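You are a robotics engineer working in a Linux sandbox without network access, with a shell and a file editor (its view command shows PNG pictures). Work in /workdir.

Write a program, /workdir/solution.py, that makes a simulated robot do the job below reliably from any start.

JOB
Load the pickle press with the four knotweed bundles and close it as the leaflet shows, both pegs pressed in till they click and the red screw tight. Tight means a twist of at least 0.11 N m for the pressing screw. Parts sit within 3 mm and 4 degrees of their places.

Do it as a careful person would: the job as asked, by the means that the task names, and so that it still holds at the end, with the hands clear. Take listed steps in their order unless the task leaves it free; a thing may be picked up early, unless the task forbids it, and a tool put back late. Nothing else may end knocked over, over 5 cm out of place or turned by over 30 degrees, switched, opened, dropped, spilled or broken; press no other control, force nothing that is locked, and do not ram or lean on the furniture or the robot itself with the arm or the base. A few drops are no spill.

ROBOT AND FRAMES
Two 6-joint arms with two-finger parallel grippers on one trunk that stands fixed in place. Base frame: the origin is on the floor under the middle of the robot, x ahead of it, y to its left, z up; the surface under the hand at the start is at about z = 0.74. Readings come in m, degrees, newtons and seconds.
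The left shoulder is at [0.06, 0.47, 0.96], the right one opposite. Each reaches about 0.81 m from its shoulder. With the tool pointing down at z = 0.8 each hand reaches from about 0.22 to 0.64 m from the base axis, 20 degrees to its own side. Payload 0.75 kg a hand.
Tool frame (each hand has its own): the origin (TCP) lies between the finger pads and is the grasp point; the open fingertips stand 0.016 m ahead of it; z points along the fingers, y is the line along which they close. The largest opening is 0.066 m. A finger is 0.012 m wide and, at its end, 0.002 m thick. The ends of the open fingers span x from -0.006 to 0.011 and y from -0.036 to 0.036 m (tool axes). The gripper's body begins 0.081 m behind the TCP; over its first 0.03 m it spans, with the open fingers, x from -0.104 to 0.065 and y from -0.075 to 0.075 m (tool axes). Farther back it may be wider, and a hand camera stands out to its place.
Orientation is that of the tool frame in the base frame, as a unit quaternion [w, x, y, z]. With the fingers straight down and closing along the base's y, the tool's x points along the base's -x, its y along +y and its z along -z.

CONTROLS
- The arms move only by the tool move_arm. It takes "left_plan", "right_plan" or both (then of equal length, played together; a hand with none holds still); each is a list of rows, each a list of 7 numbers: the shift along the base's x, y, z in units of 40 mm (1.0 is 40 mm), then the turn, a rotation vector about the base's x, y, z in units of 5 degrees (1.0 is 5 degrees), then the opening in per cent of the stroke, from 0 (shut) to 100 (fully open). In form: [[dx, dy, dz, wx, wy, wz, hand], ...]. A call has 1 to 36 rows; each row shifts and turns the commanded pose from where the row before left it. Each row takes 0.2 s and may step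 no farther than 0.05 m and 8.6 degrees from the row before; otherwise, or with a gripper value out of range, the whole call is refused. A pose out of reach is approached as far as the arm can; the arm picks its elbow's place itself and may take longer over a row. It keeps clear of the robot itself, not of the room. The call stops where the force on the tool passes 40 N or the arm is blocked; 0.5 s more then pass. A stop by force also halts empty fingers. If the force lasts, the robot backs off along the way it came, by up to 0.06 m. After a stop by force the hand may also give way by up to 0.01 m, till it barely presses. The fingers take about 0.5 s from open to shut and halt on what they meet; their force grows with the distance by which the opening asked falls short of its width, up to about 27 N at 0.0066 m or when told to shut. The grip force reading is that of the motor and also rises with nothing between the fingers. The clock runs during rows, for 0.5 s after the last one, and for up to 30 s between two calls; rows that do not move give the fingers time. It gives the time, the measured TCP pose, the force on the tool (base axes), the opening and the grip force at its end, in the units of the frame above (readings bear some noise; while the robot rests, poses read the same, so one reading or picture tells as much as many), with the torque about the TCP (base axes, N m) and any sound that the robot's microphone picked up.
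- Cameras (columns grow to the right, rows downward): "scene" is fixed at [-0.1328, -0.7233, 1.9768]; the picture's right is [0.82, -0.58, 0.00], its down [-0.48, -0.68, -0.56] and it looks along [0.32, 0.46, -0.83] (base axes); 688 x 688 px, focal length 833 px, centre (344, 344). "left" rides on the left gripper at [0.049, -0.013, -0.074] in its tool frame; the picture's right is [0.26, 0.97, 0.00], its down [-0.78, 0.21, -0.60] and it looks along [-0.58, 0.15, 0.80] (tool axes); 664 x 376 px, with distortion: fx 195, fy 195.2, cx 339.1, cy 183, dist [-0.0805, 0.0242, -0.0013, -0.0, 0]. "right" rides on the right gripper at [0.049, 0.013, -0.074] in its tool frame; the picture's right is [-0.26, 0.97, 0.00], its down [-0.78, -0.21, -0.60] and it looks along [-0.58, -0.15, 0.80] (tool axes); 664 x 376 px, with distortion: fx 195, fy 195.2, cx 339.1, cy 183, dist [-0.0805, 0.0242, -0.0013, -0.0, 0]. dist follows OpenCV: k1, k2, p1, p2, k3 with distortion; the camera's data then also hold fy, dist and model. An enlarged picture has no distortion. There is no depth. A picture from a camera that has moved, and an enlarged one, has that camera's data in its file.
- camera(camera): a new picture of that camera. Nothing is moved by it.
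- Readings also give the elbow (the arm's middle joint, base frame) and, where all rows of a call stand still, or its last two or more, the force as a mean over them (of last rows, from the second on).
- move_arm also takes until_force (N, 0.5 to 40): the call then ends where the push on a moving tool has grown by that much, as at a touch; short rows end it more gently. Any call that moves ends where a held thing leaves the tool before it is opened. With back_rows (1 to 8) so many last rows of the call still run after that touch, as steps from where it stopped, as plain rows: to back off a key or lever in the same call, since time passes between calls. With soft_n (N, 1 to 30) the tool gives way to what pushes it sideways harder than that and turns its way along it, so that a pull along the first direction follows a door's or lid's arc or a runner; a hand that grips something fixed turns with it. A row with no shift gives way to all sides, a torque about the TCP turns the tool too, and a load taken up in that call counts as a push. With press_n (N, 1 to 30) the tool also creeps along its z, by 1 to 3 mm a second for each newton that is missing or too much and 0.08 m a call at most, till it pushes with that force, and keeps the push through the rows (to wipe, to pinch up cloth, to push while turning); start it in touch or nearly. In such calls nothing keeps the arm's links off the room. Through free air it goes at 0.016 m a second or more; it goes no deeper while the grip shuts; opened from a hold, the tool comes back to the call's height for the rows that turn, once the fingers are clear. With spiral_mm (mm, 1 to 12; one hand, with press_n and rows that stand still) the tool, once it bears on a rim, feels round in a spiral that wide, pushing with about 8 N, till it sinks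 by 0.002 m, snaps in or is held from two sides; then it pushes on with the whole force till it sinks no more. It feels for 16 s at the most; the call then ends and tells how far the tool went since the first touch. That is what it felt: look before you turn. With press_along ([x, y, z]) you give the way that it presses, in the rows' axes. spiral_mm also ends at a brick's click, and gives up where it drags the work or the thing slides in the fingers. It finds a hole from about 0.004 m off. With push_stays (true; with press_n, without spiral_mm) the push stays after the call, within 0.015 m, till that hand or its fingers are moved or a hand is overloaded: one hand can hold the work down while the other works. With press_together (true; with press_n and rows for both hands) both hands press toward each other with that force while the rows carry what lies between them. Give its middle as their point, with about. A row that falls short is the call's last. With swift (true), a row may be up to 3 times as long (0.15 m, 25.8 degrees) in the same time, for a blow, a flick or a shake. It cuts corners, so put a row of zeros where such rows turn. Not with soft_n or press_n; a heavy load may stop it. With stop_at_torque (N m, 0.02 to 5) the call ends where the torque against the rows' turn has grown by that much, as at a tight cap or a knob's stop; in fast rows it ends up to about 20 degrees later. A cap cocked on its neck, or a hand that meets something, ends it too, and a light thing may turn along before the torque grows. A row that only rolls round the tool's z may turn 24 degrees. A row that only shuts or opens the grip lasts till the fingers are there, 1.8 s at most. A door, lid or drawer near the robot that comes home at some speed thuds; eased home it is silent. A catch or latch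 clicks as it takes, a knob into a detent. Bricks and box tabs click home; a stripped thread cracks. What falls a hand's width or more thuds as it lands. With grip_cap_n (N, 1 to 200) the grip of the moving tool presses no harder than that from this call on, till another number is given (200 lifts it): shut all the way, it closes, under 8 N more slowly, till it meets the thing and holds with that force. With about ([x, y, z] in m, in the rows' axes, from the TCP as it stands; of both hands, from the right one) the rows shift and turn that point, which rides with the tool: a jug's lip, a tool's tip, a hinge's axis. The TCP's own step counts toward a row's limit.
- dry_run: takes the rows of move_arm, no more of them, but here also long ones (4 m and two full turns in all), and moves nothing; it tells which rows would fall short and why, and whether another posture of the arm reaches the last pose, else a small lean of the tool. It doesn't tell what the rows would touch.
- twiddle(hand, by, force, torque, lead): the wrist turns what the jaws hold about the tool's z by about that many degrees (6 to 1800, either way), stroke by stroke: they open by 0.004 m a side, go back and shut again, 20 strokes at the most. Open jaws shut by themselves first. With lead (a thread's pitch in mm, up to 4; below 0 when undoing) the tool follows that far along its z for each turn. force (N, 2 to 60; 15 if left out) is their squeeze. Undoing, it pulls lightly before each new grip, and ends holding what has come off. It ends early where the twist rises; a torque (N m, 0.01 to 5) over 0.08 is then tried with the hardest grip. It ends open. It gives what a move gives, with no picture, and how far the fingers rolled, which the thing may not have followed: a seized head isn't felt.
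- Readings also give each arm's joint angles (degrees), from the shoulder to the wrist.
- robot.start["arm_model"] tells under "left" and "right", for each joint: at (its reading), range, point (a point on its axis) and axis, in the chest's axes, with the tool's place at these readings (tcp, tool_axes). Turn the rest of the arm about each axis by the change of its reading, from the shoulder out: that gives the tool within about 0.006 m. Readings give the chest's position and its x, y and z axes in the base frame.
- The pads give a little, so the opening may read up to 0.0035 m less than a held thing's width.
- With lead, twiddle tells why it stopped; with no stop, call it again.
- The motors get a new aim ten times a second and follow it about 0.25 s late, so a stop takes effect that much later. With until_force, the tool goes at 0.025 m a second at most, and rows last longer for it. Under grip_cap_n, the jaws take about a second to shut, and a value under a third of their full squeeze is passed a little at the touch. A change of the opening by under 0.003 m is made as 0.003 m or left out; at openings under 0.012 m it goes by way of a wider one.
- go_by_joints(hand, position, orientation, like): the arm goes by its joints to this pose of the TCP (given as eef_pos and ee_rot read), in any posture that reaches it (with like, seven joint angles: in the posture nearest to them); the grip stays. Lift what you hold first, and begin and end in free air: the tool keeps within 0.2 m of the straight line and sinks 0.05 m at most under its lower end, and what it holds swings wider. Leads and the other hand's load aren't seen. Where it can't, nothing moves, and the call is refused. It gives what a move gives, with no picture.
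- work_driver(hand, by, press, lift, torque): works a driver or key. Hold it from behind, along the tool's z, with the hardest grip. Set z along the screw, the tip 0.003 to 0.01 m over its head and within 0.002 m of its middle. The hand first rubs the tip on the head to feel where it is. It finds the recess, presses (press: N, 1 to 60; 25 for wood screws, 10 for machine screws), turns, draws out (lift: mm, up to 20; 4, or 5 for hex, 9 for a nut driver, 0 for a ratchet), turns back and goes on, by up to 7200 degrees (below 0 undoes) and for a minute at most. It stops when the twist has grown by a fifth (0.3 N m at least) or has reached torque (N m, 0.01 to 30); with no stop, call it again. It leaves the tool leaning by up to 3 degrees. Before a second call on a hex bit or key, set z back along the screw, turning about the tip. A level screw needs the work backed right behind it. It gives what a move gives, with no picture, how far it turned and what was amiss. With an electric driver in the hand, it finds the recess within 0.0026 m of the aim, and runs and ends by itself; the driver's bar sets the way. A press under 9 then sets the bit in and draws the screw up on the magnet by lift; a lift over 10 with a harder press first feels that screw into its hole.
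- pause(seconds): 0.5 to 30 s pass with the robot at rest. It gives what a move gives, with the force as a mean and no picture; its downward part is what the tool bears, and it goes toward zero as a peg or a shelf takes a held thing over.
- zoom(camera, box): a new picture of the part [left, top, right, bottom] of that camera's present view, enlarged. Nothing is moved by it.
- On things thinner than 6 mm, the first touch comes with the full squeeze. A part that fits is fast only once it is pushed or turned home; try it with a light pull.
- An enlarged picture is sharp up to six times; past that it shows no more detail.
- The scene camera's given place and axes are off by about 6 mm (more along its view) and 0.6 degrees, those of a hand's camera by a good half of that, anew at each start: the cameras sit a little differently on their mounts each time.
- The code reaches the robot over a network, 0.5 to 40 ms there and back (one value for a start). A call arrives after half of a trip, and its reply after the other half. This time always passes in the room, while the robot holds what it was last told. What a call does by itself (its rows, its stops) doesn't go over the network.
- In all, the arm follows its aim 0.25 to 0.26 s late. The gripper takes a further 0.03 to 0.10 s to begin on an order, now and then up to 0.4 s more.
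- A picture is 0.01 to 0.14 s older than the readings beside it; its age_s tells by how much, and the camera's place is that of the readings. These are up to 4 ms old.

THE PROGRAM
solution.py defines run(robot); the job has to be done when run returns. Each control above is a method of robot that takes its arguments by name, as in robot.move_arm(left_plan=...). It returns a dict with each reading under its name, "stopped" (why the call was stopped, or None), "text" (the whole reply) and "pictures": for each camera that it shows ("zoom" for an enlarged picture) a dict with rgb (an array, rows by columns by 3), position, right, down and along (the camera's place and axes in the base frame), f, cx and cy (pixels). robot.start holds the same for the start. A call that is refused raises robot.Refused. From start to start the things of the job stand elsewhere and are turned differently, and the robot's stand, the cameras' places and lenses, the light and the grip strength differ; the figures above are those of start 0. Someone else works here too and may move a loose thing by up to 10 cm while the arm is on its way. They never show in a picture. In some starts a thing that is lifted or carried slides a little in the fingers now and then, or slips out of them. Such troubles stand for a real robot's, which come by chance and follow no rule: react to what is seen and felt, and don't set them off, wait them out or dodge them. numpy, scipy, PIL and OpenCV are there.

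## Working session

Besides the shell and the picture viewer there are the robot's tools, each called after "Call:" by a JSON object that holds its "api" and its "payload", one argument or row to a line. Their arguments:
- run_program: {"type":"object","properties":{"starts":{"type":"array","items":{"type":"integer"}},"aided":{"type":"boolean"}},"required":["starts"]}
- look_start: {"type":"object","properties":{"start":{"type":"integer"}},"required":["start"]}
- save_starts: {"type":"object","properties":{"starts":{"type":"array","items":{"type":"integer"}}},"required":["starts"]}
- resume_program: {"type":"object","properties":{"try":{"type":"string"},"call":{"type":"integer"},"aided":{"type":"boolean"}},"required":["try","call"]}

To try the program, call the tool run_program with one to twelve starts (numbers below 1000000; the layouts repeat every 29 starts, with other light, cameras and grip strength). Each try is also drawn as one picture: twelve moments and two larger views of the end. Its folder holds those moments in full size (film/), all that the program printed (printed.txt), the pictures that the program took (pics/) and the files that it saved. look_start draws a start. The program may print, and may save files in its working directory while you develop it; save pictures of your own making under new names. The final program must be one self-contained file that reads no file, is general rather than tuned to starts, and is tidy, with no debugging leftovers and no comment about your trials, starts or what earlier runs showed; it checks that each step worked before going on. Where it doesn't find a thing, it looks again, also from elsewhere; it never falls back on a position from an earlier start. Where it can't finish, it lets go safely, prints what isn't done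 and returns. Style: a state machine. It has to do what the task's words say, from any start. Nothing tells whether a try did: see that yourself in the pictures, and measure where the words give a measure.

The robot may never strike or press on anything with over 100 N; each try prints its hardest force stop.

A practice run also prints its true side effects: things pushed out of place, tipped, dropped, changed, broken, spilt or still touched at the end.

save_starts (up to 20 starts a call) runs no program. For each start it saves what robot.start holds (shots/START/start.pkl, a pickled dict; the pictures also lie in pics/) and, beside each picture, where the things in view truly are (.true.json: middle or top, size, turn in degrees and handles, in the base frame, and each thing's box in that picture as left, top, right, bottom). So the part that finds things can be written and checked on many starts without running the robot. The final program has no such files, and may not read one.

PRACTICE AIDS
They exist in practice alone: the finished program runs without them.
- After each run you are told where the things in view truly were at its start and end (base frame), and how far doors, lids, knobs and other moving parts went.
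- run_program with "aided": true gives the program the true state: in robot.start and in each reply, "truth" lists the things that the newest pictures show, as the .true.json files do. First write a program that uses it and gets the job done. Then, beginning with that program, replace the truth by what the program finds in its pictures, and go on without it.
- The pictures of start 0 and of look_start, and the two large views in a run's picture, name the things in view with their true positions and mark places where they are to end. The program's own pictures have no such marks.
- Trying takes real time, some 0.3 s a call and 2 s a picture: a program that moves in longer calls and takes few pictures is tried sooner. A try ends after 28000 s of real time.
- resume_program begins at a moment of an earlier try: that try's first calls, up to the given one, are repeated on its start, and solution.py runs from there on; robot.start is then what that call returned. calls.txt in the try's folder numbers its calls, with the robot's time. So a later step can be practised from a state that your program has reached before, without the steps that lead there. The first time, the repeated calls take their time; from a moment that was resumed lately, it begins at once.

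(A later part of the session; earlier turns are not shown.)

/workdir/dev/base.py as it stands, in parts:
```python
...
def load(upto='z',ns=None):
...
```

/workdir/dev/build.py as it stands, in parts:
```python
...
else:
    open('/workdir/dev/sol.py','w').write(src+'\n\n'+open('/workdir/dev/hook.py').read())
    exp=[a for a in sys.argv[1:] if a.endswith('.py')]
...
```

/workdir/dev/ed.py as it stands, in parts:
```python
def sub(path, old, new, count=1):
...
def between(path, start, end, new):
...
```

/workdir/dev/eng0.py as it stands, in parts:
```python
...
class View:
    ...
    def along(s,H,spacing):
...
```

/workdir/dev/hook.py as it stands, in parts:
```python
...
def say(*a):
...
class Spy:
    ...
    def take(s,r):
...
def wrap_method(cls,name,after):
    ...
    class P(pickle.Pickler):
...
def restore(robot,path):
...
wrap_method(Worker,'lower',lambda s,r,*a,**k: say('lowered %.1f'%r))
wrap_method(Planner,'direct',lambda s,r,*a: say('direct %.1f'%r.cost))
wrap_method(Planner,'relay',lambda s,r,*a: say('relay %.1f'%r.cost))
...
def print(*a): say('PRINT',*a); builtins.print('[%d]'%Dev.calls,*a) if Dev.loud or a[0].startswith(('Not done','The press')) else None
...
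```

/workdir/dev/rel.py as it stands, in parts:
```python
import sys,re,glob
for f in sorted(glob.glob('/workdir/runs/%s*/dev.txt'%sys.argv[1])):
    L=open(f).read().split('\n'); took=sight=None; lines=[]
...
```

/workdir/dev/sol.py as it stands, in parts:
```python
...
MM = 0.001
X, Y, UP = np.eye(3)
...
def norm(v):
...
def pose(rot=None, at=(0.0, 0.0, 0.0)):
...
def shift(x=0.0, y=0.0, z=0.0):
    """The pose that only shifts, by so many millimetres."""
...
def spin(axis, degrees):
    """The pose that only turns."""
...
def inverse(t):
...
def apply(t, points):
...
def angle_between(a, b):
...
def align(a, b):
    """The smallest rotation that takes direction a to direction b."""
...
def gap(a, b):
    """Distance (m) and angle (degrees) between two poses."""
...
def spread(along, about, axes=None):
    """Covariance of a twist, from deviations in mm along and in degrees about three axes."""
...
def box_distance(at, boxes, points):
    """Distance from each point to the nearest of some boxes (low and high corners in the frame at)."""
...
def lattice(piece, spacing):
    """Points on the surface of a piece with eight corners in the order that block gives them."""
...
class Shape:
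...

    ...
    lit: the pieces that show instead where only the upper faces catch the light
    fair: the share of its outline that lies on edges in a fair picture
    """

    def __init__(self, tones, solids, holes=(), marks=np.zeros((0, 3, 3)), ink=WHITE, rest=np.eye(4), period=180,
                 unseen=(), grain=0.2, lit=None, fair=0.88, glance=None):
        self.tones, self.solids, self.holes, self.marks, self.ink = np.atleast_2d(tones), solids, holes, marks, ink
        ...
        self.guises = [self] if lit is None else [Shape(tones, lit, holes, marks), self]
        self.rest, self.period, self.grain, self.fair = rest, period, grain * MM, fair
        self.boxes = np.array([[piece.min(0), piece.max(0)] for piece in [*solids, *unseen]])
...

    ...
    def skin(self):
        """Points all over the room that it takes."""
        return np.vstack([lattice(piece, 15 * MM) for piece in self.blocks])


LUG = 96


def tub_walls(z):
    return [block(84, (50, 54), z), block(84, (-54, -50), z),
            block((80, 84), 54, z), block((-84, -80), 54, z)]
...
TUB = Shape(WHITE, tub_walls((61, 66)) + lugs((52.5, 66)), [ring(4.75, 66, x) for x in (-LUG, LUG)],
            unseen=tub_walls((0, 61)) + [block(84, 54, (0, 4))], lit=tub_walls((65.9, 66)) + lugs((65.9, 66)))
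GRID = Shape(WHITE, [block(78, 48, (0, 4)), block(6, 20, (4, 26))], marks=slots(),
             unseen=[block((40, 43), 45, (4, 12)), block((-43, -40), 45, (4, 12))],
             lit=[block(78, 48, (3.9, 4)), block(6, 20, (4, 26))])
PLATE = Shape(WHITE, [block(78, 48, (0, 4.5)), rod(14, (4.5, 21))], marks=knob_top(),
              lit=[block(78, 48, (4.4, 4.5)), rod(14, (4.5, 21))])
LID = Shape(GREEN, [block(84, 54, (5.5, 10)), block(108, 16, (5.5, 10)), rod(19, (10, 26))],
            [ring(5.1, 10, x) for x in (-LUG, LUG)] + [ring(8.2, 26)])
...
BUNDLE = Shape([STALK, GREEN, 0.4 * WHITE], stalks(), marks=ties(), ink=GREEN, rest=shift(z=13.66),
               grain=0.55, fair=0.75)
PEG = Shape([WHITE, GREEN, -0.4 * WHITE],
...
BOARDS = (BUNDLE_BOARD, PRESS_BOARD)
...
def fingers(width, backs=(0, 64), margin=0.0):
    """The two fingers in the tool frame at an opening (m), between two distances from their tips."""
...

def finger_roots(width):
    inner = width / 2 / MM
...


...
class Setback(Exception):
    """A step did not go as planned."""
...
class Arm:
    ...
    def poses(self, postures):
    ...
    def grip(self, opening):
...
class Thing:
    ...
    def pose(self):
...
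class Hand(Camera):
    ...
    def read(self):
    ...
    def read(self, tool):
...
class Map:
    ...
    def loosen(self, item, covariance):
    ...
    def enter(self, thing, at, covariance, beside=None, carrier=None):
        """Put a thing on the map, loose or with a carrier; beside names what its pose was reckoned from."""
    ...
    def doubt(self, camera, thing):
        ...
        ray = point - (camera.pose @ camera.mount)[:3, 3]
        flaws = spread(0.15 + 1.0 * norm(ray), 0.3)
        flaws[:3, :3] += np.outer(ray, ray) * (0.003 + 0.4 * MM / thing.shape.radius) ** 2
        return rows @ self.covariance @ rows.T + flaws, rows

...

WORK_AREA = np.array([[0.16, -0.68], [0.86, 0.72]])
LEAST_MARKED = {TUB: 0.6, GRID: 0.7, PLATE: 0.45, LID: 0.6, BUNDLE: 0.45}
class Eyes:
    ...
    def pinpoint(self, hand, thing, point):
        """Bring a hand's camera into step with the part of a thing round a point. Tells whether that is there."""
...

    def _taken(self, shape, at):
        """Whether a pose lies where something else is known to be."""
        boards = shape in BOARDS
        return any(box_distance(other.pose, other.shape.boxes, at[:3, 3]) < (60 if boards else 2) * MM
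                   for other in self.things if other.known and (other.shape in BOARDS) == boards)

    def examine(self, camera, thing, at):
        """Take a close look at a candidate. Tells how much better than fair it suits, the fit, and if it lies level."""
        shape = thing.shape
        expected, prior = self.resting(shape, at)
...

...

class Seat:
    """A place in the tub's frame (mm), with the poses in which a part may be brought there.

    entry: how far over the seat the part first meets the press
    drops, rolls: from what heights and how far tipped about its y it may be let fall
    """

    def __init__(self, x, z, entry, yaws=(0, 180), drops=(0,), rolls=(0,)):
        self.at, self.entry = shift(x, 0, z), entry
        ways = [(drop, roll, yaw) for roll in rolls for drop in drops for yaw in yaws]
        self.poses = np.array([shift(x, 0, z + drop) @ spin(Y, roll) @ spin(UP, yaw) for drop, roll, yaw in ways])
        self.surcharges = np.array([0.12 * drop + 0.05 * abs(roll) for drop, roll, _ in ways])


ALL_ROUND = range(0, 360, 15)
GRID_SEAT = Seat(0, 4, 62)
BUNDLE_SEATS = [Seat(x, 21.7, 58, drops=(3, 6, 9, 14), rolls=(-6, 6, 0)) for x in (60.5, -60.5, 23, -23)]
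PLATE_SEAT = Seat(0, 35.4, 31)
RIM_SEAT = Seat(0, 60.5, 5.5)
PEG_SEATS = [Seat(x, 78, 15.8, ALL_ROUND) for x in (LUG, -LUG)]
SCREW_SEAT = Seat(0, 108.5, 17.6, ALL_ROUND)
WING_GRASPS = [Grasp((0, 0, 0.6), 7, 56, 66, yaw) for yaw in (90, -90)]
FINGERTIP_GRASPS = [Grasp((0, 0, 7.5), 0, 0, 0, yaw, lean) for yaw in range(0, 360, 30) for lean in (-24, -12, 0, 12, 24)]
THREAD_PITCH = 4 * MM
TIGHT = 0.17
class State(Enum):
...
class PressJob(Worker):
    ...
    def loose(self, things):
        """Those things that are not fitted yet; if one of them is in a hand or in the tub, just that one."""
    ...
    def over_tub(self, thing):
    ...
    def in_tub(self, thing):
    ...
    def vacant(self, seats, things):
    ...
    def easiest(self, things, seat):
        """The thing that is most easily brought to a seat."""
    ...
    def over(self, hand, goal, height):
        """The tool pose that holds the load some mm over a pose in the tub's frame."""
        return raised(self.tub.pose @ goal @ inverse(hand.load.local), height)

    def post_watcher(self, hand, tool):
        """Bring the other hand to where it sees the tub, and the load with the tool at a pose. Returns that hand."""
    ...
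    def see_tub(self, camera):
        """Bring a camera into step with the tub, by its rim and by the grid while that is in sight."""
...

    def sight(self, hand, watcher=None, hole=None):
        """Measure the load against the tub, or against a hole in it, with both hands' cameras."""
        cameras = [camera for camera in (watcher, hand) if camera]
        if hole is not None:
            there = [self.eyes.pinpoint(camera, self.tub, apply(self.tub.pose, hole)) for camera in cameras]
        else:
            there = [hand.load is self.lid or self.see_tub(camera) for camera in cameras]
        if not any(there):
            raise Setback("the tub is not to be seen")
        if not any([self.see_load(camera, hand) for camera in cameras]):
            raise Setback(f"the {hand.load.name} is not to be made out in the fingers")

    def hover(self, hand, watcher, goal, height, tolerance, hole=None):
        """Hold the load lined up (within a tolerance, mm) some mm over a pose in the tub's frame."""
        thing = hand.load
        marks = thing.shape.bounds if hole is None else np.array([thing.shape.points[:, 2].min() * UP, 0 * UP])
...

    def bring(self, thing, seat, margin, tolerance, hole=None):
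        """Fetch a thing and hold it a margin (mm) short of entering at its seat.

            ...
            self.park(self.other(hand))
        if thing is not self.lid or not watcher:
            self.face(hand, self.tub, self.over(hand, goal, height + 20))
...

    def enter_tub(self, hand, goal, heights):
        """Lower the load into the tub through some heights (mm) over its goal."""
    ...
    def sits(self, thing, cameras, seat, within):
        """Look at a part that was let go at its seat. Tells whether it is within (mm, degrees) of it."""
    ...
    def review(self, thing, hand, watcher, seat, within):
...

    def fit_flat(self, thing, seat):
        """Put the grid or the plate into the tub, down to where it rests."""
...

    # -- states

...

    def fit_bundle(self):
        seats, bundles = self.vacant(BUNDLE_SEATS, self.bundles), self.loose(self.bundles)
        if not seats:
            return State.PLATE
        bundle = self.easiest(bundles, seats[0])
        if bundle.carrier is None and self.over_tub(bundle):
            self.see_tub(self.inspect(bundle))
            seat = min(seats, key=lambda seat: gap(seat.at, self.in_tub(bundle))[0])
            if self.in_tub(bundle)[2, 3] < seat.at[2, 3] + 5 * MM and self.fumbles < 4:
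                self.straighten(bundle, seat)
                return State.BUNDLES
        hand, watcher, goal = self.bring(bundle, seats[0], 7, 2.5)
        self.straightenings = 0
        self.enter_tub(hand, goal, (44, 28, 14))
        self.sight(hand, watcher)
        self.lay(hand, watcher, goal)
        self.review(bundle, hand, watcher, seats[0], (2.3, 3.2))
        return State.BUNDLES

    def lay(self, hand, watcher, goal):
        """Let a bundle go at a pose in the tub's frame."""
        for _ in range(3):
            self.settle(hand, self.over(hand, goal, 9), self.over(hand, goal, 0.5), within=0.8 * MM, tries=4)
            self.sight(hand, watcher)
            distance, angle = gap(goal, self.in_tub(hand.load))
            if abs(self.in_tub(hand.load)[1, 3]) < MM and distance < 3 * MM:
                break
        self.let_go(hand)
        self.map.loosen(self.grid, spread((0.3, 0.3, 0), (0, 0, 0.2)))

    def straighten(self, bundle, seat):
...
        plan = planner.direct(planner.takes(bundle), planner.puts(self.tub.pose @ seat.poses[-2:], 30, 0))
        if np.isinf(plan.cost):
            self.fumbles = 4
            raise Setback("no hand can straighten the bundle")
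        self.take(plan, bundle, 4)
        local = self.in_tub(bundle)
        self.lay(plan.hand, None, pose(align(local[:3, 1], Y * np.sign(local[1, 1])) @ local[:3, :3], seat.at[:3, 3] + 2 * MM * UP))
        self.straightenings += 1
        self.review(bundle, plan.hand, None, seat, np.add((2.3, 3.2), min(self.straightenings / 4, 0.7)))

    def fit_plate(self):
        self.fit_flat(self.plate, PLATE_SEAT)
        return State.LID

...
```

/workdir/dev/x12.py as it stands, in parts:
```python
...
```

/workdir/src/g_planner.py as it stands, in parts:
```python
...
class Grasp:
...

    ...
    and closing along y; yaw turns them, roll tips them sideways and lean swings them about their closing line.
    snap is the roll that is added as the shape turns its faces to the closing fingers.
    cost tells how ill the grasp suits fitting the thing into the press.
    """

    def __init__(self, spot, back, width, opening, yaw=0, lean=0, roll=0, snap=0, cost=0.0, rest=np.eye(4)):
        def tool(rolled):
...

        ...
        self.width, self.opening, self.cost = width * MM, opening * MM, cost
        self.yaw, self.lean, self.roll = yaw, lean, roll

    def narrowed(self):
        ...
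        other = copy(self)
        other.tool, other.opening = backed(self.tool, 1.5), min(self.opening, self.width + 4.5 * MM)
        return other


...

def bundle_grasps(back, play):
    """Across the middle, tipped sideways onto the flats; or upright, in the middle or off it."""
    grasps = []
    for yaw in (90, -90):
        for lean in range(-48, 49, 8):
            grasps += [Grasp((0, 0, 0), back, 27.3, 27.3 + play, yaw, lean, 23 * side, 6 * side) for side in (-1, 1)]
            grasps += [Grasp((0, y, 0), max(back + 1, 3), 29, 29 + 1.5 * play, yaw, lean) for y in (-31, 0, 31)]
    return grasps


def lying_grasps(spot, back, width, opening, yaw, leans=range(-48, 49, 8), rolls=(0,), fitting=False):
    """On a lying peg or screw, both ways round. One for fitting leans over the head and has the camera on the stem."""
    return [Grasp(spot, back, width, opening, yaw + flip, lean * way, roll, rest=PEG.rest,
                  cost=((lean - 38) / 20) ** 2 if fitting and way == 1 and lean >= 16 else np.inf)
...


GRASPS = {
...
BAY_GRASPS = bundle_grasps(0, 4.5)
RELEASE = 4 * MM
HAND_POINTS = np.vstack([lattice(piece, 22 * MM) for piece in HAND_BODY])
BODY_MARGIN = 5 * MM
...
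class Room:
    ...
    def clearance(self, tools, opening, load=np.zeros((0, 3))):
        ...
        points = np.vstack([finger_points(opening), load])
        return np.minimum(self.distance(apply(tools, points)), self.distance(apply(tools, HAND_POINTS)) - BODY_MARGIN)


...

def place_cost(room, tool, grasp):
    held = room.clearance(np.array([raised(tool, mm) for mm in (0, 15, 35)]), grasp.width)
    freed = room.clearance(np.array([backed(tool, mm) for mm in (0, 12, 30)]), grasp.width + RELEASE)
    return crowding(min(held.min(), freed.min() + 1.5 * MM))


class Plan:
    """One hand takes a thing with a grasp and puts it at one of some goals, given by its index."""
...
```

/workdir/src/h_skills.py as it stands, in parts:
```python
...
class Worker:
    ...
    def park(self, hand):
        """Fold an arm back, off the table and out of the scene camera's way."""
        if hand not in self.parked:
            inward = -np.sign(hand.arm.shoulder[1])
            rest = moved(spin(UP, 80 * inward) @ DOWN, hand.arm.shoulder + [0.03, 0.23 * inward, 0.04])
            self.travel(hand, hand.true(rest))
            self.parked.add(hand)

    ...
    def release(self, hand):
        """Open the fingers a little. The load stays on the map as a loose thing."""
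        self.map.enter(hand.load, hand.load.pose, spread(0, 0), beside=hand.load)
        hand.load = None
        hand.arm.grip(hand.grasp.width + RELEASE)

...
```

View /workdir/dev/m.png

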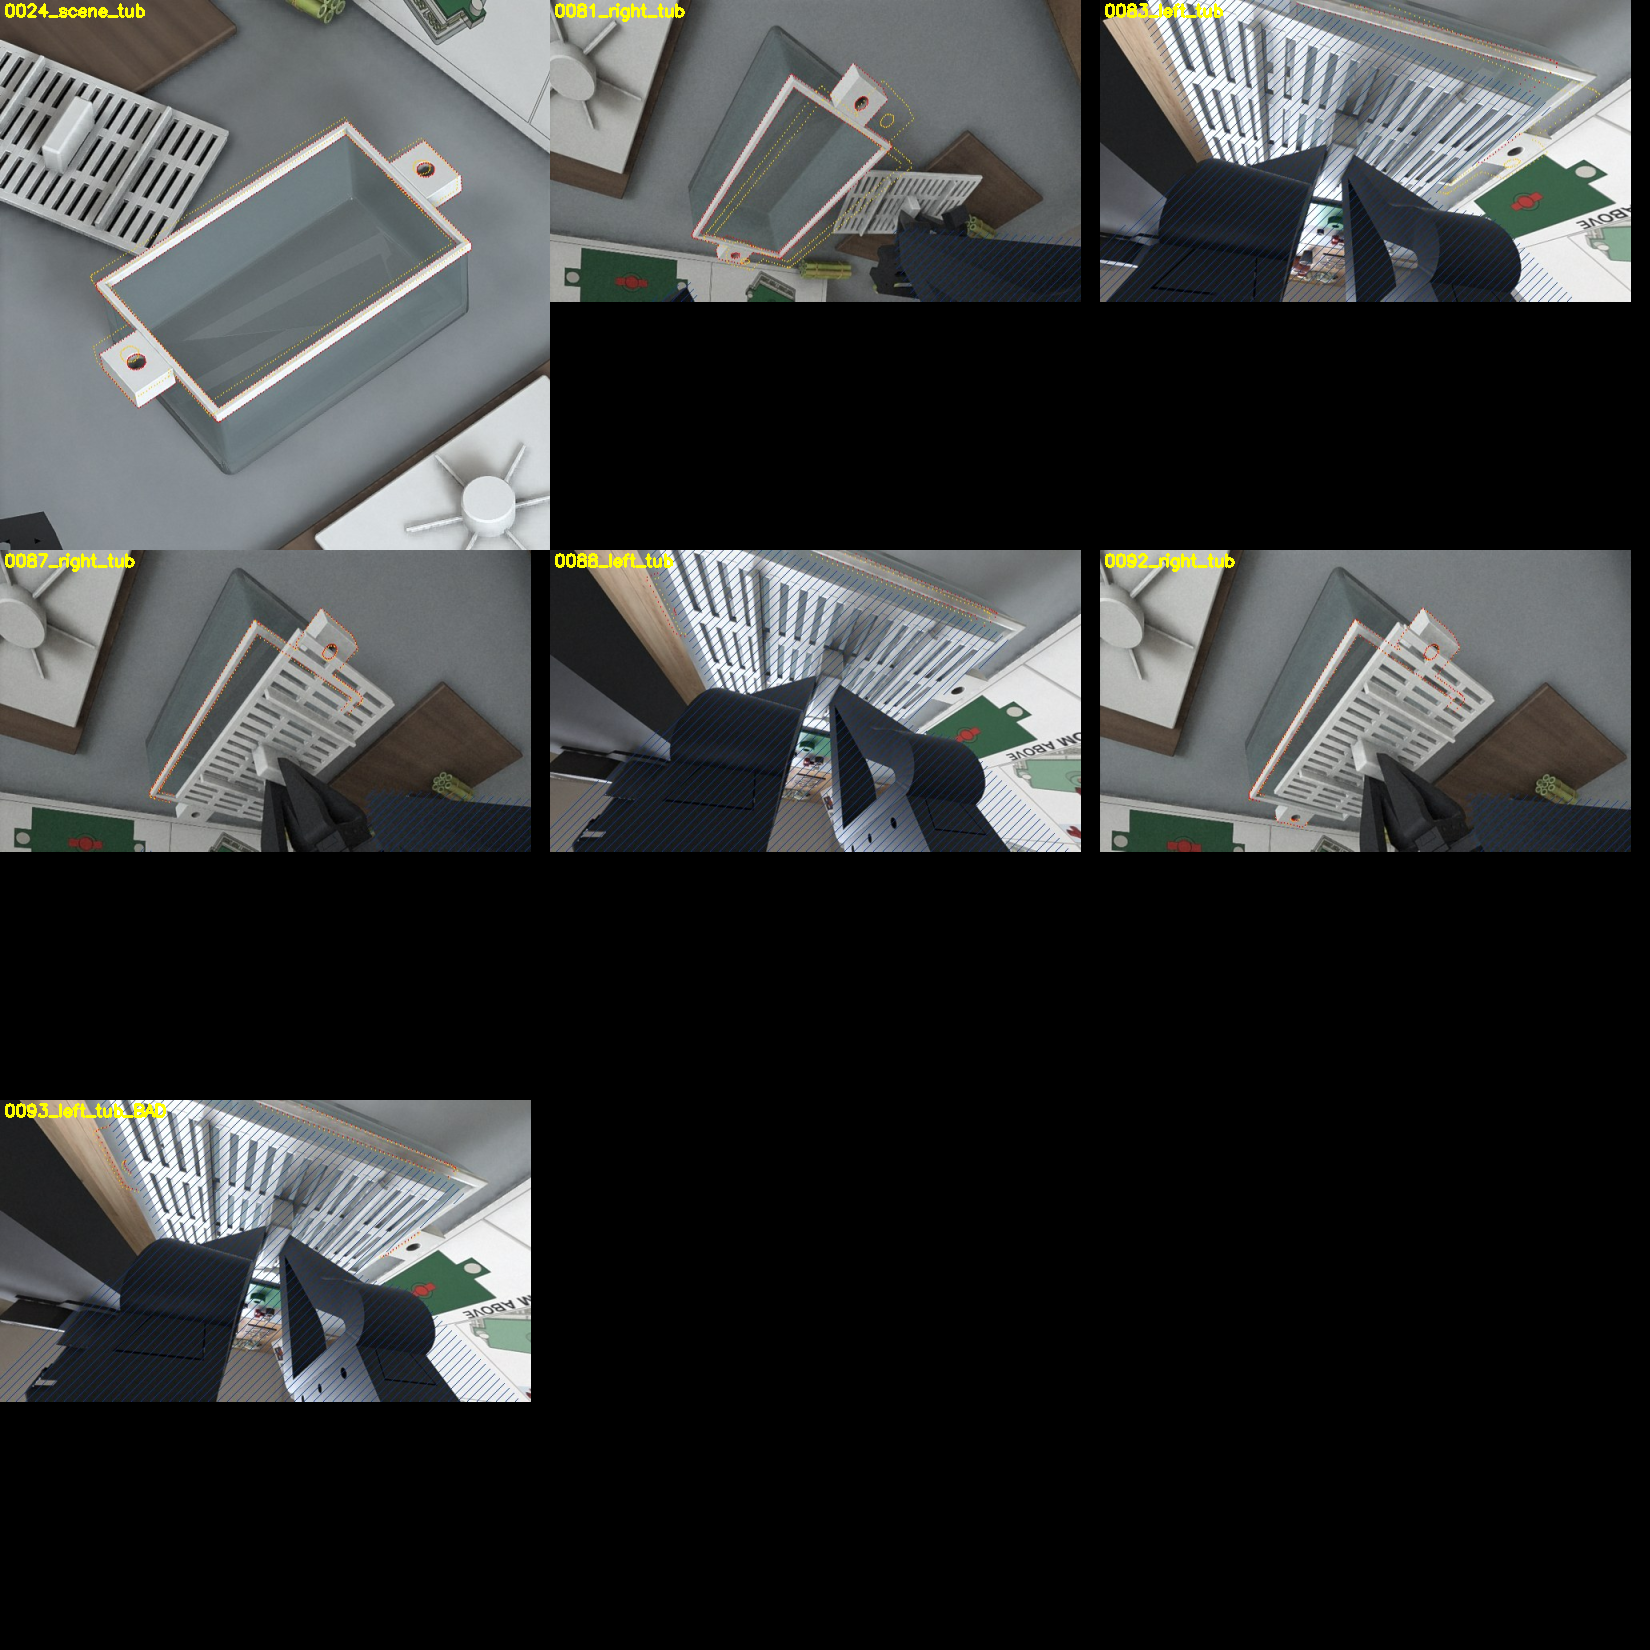

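```bash
cd /workdir; cat > /tmp/e4.py <<'EOF'
import sys; sys.path.insert(0,'/workdir/dev')
from ed import *
# shapes
sub('b_shapes.py','''    fair: the share of its outline that lies on edges in a fair picture
''','''    fair: the share of its outline that lies on edges in a fair picture
    ragged: by what share one of its kind may look bigger or smaller than another
''')
sub('b_shapes.py','lit=None, fair=0.88, glance=None):','lit=None, fair=0.88, glance=None, ragged=0.0):')
sub('b_shapes.py','self.rest, self.period, self.grain, self.fair = rest, period, grain * MM, fair','self.rest, self.period, self.grain, self.fair, self.ragged = rest, period, grain * MM, fair, ragged')
sub('b_shapes.py','grain=0.55, fair=0.75)','grain=0.55, fair=0.75, ragged=0.045)')
sub('b_shapes.py','''        return np.vstack([lattice(piece, 15 * MM) for piece in self.blocks])
''','''        return np.vstack([lattice(piece, 15 * MM) for piece in self.blocks])

    @cached_property
    def brims(self):
        """Close-set points along the upper edges of its pieces."""
        return np.vstack([np.linspace(piece[a], piece[b], int(norm(piece[a] - piece[b]) / (3 * MM)) + 2)
                          for piece in self.blocks for a, b in ((1, 3), (3, 7), (7, 5), (5, 1))])
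''')
sub('b_shapes.py','''def finger_roots(width):''','''def finger_distance(points, width):
    """Distance from points in the tool frame to the fingers at an opening, or a little less."""
    x, side, back = points[..., 0], abs(points[..., 1]) - width / 2, 16 * MM - points[..., 2]
    return np.max([(side - 1.64 * MM - 0.4 * back) / 1.08, 0.083 * back - side, x - 7.7 * MM - 0.218 * back,
                   -x - 2.1 * MM - 0.32 * back, -back, back - 64 * MM], axis=0)


def finger_roots(width):''')
sub('e_map.py','''        flaws = spread(0.15 + 1.0 * norm(ray), 0.3)
        flaws[:3, :3] += np.outer(ray, ray) * (0.003 + 0.4 * MM / thing.shape.radius) ** 2
''','''        ragged = thing.shape.ragged
        flaws = spread(0.15 + 1.0 * norm(ray), 0.3 + ragged * np.array([45, 45, 5]), pose(align(UP, ray)))
        flaws[:3, :3] += np.outer(ray, ray) * (0.003 + 0.4 * MM / thing.shape.radius + ragged) ** 2
''')
# eyes
sub('f_eyes.py','[0.86, 0.72]','[0.9, 0.72]')
between('f_eyes.py','    def _taken(','    def examine(','''    def _taken(self, shape, at):
        """Whether a pose lies off the table or where something else is known to be."""
        boards, border = shape in BOARDS, min(0.7 * shape.radius, 0.12)
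        if (at[:2, 3] < WORK_AREA[0] + border).any() or (at[:2, 3] > WORK_AREA[1] - border).any():
            return True
        return any(box_distance(other.pose, other.shape.boxes, at[:3, 3]) < (60 if boards else 2) * MM
                   for other in self.things if other.known and (other.shape in BOARDS) == boards)

''')
# planner
sub('g_planner.py','''    snap is the roll that is added as the shape turns its faces to the closing fingers.
''','''    snap is the roll that is added as the shape turns its faces to the closing fingers.
    freed is the opening with which to let go, if less than that to come with.
''')
sub('g_planner.py','roll=0, snap=0, cost=0.0, rest=np.eye(4)):','roll=0, snap=0, freed=np.inf, cost=0.0,\n                 rest=np.eye(4)):')
sub('g_planner.py','''        self.yaw, self.lean, self.roll = yaw, lean, roll
''','''        self.freed = min(freed, opening) * MM
        self.yaw, self.lean, self.roll = yaw, lean, roll
''')
between('g_planner.py','def bundle_grasps','def lying_grasps','''def bundle_grasps(back, play):
    """Across the middle, tipped sideways onto the flats; or upright, in the middle or off it."""
    grasps = []
    for yaw in (90, -90):
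        for lean in range(-48, 49, 8):
            grasps += [Grasp((0, 0, 0), back, 27.3, 27.3 + play, yaw, lean, 23 * side, 6 * side, freed=31.5)
                       for side in (-1, 1)]
            grasps += [Grasp((0, y, 0), max(back + 1, 3), 29, 29 + 1.5 * play, yaw, lean, freed=34, cost=abs(y) / 30)
                       for y in (-30, 0, 30)]
    return grasps


''')
sub('g_planner.py','RELEASE = 4 * MM\n','')
sub('g_planner.py','''        return np.minimum(self.distance(apply(tools, points)), self.distance(apply(tools, HAND_POINTS)) - BODY_MARGIN)
''','''        gaps = np.minimum(self.distance(apply(tools, points)), self.distance(apply(tools, HAND_POINTS)) - BODY_MARGIN)
        for shape, at in self.obstacles:
            close = (gaps < 15 * MM) & (norm(tools[:, :3, 3] - at[:3, 3]) < shape.radius + 0.04)
            if shape in (TUB, GRID) and close.any():
                brims = (apply(at, shape.brims) - tools[close, None, :3, 3]) @ tools[close, :3, :3]
                gaps[close] = np.minimum(gaps[close], finger_distance(brims, opening).min(1))
        return gaps
''')
between('g_planner.py','def place_cost(room','class Plan:','''def place_cost(room, tool, grasp):
    held = room.clearance(np.array([raised(tool, mm) for mm in (0, 15, 35)]), grasp.width)
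    freed = room.clearance(np.array([backed(tool, mm) for mm in (0, 12, 30)]), grasp.freed)
    return 2.5 * crowding(min(held.min(), freed.min()))


''')
sub('g_planner.py','''other.tool, other.opening = backed(self.tool, 1.5), min(self.opening, self.width + 4.5 * MM)
''','''other.tool, other.opening = backed(self.tool, 1.5), min(self.opening, self.width + 4.5 * MM)
        other.freed = min(self.freed, other.opening)
''')
sub('h_skills.py','''"""Open the fingers a little. The load''','''"""Open the fingers. The load''')
sub('h_skills.py','hand.arm.grip(hand.grasp.width + RELEASE)','hand.arm.grip(max(hand.grasp.freed, hand.arm.width + 4 * MM))')
# job
between('i_job.py','class Seat:','RIM_SEAT =','''class Seat:
    """A place in the tub's frame (mm), with the poses in which a part may be brought there.

    entry: how far over the seat the part first meets the press
    drops, rolls, aside: from what heights, how far tipped about its y and how far off in x it is let go
    """

    def __init__(self, x, z, entry, yaws=(0, 180), drops=(0,), rolls=(0,), aside=0):
        self.at, self.entry = shift(x, 0, z), entry
        ways = [(drop, roll, yaw) for roll in rolls for drop in drops for yaw in yaws]
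        self.poses = np.array([shift(x + aside, 0, z + drop) @ spin(Y, roll) @ spin(UP, yaw)
                               for drop, roll, yaw in ways])
        self.surcharges = np.array([0.1 * (drop - drops[0]) + 0.05 * abs(roll) for drop, roll, _ in ways])


ALL_ROUND = range(0, 360, 15)
GRID_SEAT = Seat(0, 4, 62, drops=(3,))
BUNDLE_SEATS = ([Seat(x, 21.7, 58, drops=(8, 11), rolls=(-6, 6, 0), aside=-np.sign(x)) for x in (60.5, -60.5)]
                + [Seat(x, 21.7, 58, drops=(8, 12, 17)) for x in (23, -23)])
PLATE_SEAT = Seat(0, 35.4, 31, drops=(3,))
''')
sub('i_job.py','return raised(self.tub.pose @ goal @ inverse(hand.load.local), height)','return self.tub.pose @ raised(goal, height) @ inverse(hand.load.local)')
between('i_job.py','    def sight(','    def hover(','''    def sight(self, hand, watcher=None, hole=None):
        """Measure the load against the tub, or against a hole in it, with both hands' cameras."""
        thing, tub_seen, load_seen = hand.load, [], []
        for camera in filter(None, (watcher, hand)):
            if hole is not None:
                tub_seen.append(self.eyes.pinpoint(camera, self.tub, apply(self.tub.pose, hole)))
            else:
                tub_seen.append(thing is self.lid or self.see_tub(camera))
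            load_seen.append(self.see_load(camera, hand))
        if not any(load_seen) or thing.shape in COVERS and not (load_seen[0] or self.fumbles > 2):
            raise Setback(f"the {thing.name} is not to be made out in the fingers")
        if not any(tub_seen) and not (thing.shape in COVERS and self.fumbles > 0):
            raise Setback("the tub is not to be seen")

''')
sub('i_job.py','THREAD_PITCH =','COVERS = (GRID, PLATE, LID)\nTHREAD_PITCH =')
sub('i_job.py','if thing is not self.lid or not watcher:','if thing.shape not in COVERS or not watcher:')
sub('i_job.py','''            if hand not in self.parked:
                with suppress(Setback):
                    self.retreat(hand)
''','''            if hand not in self.parked:
                self.map.loosen(hand, spread(2 * min(self.fumbles, 4), 0.3 * min(self.fumbles, 4)))
                with suppress(Setback):
                    self.retreat(hand)
''')
between('i_job.py','    def fit_flat(','    # -- states','''    def lay(self, hand, watcher, goal):
        """Let the load go at a pose in the tub's frame, just over its seat, so that nothing is dragged along."""
        marks = hand.load.shape.bounds
        for _ in range(3):
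            self.settle(hand, self.over(hand, goal, 8), self.over(hand, goal, 0), within=0.8 * MM, tries=3)
            self.sight(hand, watcher)
            misses = (apply(self.in_tub(hand.load), marks) - apply(goal, marks)) / MM
            if abs(misses.mean(0) * [1, 1, 0.4]).max() < 0.8 and abs(misses[:, :2]).max() < 1.8:
                break
        else:
            if norm(misses.mean(0)[:2]) > 2.3 and self.fumbles < 3:
                raise Setback(f"the {hand.load.name} does not come to its place")
        self.let_go(hand)

    def fit_flat(self, thing, seat):
        """Put the grid or the plate into the tub."""
        hand, watcher, goal = self.bring(thing, seat, 11, 1.1)
        self.enter_tub(hand, goal, seat.entry - np.array([3, 9, 17]))
        self.see_load(hand, hand)
        if angle_between(self.in_tub(thing)[:3, 2], UP) > 5:
            raise Setback(f"the {thing.name} is askew")
        self.enter_tub(hand, goal, [height for height in (32, 18, 6) if height < seat.entry - 17])
        self.sight(hand, watcher)
        self.lay(hand, watcher, goal)
        self.review(thing, hand, watcher, seat, (4.5, 3.5))

''')
between('i_job.py','    def fit_bundle(','    def fit_plate(','''    def fit_bundle(self):
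        seats, bundles = self.vacant(BUNDLE_SEATS, self.bundles), self.loose(self.bundles)
        if not seats:
            return State.PLATE if self.straightenings >= 6 or self.bundles_lie_right() else State.BUNDLES
        bundle = self.easiest(bundles, seats[0])
        if bundle.carrier is None and self.over_tub(bundle):
            self.see_tub(self.inspect(bundle))
            seat = min(seats, key=lambda seat: gap(seat.at, self.in_tub(bundle))[0])
            if self.in_tub(bundle)[2, 3] < seat.at[2, 3] + 5 * MM and self.fumbles < 4:
                self.straighten(bundle, seat)
                return State.BUNDLES
        hand, watcher, goal = self.bring(bundle, seats[0], 7, 2.5)
        self.enter_tub(hand, goal, (38, 22, 8))
        self.sight(hand, watcher)
        self.lay(hand, watcher, goal)
        self.review(bundle, hand, watcher, seats[0], self.bundle_tolerance())
        return State.BUNDLES

    def bundle_tolerance(self):
        """How far (mm, degrees) a bundle may seem to lie off; less is asked the more has been tried."""
        return np.add((2.5, 3.4), 0.15 * self.straightenings + 4 * (self.straightenings >= 6))

    def bundles_lie_right(self):
        """Look over all four bundles. Those that are off their places count as loose again."""
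        self.map.loosen(self.grid, spread((1.5, 1.5, 0), (0, 0, 1)))
        hand = self.inspect(self.tub)
        for bundle in self.bundles:
            seat = min(BUNDLE_SEATS, key=lambda seat: gap(seat.at, bundle.local)[0])
            if not self.sits(bundle, [hand], seat, self.bundle_tolerance() + 0.3):
                self.map.enter(bundle, bundle.pose, spread(1, 1), beside=bundle)
                return False
        return True

    def straighten(self, bundle, seat):
        """Set right a bundle that lies in its bay but off its place."""
        planner = Planner(self.room(bundle), self.hands, BAY_GRASPS)
        goals = self.tub.pose @ seat.poses
        plan = planner.direct(3 * planner.takes(bundle), planner.puts(goals, 30, seat.surcharges))
        self.straightenings += 1
        if self.straightenings > 6:
            self.map.enter(bundle, bundle.pose, spread(0, 0), beside=bundle, carrier=self.tub)
            return
        if np.isinf(plan.cost):
            raise Setback("no hand can straighten the bundle")
        hand = plan.hand
        self.take(plan, bundle, 12)
        revised = self.onward(hand, goals, 30, seat.surcharges)
        goal = seat.poses[(revised if np.isfinite(revised.cost) else plan).choice]
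        watcher = self.post_watcher(hand, hand.pose)
        self.sight(hand, watcher)
        self.lay(hand, watcher, goal)
        self.review(bundle, hand, watcher, seat, self.bundle_tolerance())

''')
s=open('/workdir/dev/hook.py').read()
s=s.replace("wrap_method(Planner,'direct'","wrap_method(PressJob,'lay',lambda s,r,h,w,g: say('LAID',(g[:3,3]*1000).round(1),'grasp',(h.grasp.tool[:3,3]*1000).round(1)))\nwrap_method(Planner,'direct'")
open('/workdir/dev/hook.py','w').write(s)
EOF
python3 /tmp/e4.py; python3 dev/build.py dev/x12.py; cat > dev/t18.py <<'EOF'
import sys; sys.path.insert(0,'/workdir/dev'); import os; os.chdir('/tmp')
from sol import *
import glob,time
for f in ['051_start8/ck_BUNDLES_147','051_start3/ck_BUNDLES_96','051_start3/ck_BUNDLES_256','051_start3/ck_BUNDLES_320','051_start10/ck_BUNDLES_200']:
    job,_=restore(None,'/workdir/runs/'+f+'.pkl'); seat=job.vacant(BUNDLE_SEATS,job.bundles)[0]
    t=time.time(); P=Planner(job.room(),job.hands,GRASPS[BUNDLE]); c,ch=P.puts(job.tub.pose@seat.poses,83,seat.surcharges)
    out=[]
    for i in np.argsort(c,None)[:5]:
        h,g=np.unravel_index(i,c.shape); G=P.grasps[g]; T=job.tub.pose@seat.poses[ch[h,g]]@G.tool
        out.append('h%d %d/%d/%d y%.0f z%.0f c%.1f gap%.1f'%(h,G.yaw,G.lean,G.roll,G.tool[1,3]*1e3,seat.poses[ch[h,g]][2,3]*1e3-21.7,c[h,g],1e3*P.room.clearance(T[None],G.freed)[0]))
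    builtins.print(f,seat.at[0,3],'%.1fs'%(time.time()-t),np.isfinite(c).sum(),out)
EOF
python3 dev/t18.py
```

```text
051_start8/ck_BUNDLES_147 0.0605 15.3s 16 ['h0 90/-16/23 y-1 z8 c4.5 gap1.7', 'h0 -90/-16/23 y1 z8 c4.5 gap1.7', 'h0 90/16/-23 y6 z8 c4.7 gap1.4', 'h0 -90/16/-23 y-6 z8 c4.7 gap1.4', 'h0 90/8/-23 y4 z8 c4.9 gap2.6']
051_start3/ck_BUNDLES_96 0.0605 8.7s 24 ['h0 -90/-8/-23 y-1 z8 c2.5 gap2.7', 'h0 90/-8/-23 y1 z8 c2.5 gap2.7', 'h0 90/8/23 y4 z8 c2.5 gap2.6', 'h0 -90/8/23 y-4 z8 c2.5 gap2.6', 'h0 90/0/23 y3 z8 c2.6 gap2.9']
051_start3/ck_BUNDLES_256 0.023 5.6s 78 ['h0 90/24/0 y-23 z17 c3.0 gap6.9', 'h0 -90/24/0 y23 z17 c3.0 gap6.9', 'h0 -90/-24/0 y-28 z17 c3.1 gap7.0', 'h0 90/-24/0 y28 z17 c3.1 gap7.0', 'h0 -90/16/0 y24 z17 c3.1 gap7.2']
051_start3/ck_BUNDLES_320 -0.023 6.7s 82 ['h0 90/0/0 y3 z17 c2.3 gap4.4', 'h0 -90/0/0 y-3 z17 c2.3 gap4.4', 'h0 -90/8/0 y-4 z17 c2.4 gap3.8', 'h0 90/8/0 y4 z17 c2.4 gap3.8', 'h0 90/16/0 y-24 z12 c2.4 gap5.7']
051_start10/ck_BUNDLES_200 -0.0605 16.3s 20 ['h0 90/8/-23 y4 z8 c3.3 gap2.6', 'h0 -90/8/-23 y-4 z8 c3.3 gap2.6', 'h0 -90/-8/23 y-1 z8 c3.4 gap2.7', 'h0 90/-8/23 y1 z8 c3.4 gap2.7', 'h0 90/-16/23 y-1 z8 c3.7 gap1.7']
```

```bash
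cd /workdir; wc -l src/*.py; ls runs | tail -8
```

```text
   119 src/a_geometry.py
   202 src/b_shapes.py
   262 src/c_vision.py
   199 src/d_arm.py
   240 src/e_map.py
   241 src/f_eyes.py
   284 src/g_planner.py
   339 src/h_skills.py
   567 src/i_job.py
  2453 total
049_start5
050_start4
051_start1
051_start10
051_start3
051_start6
051_start8
051_start9
```

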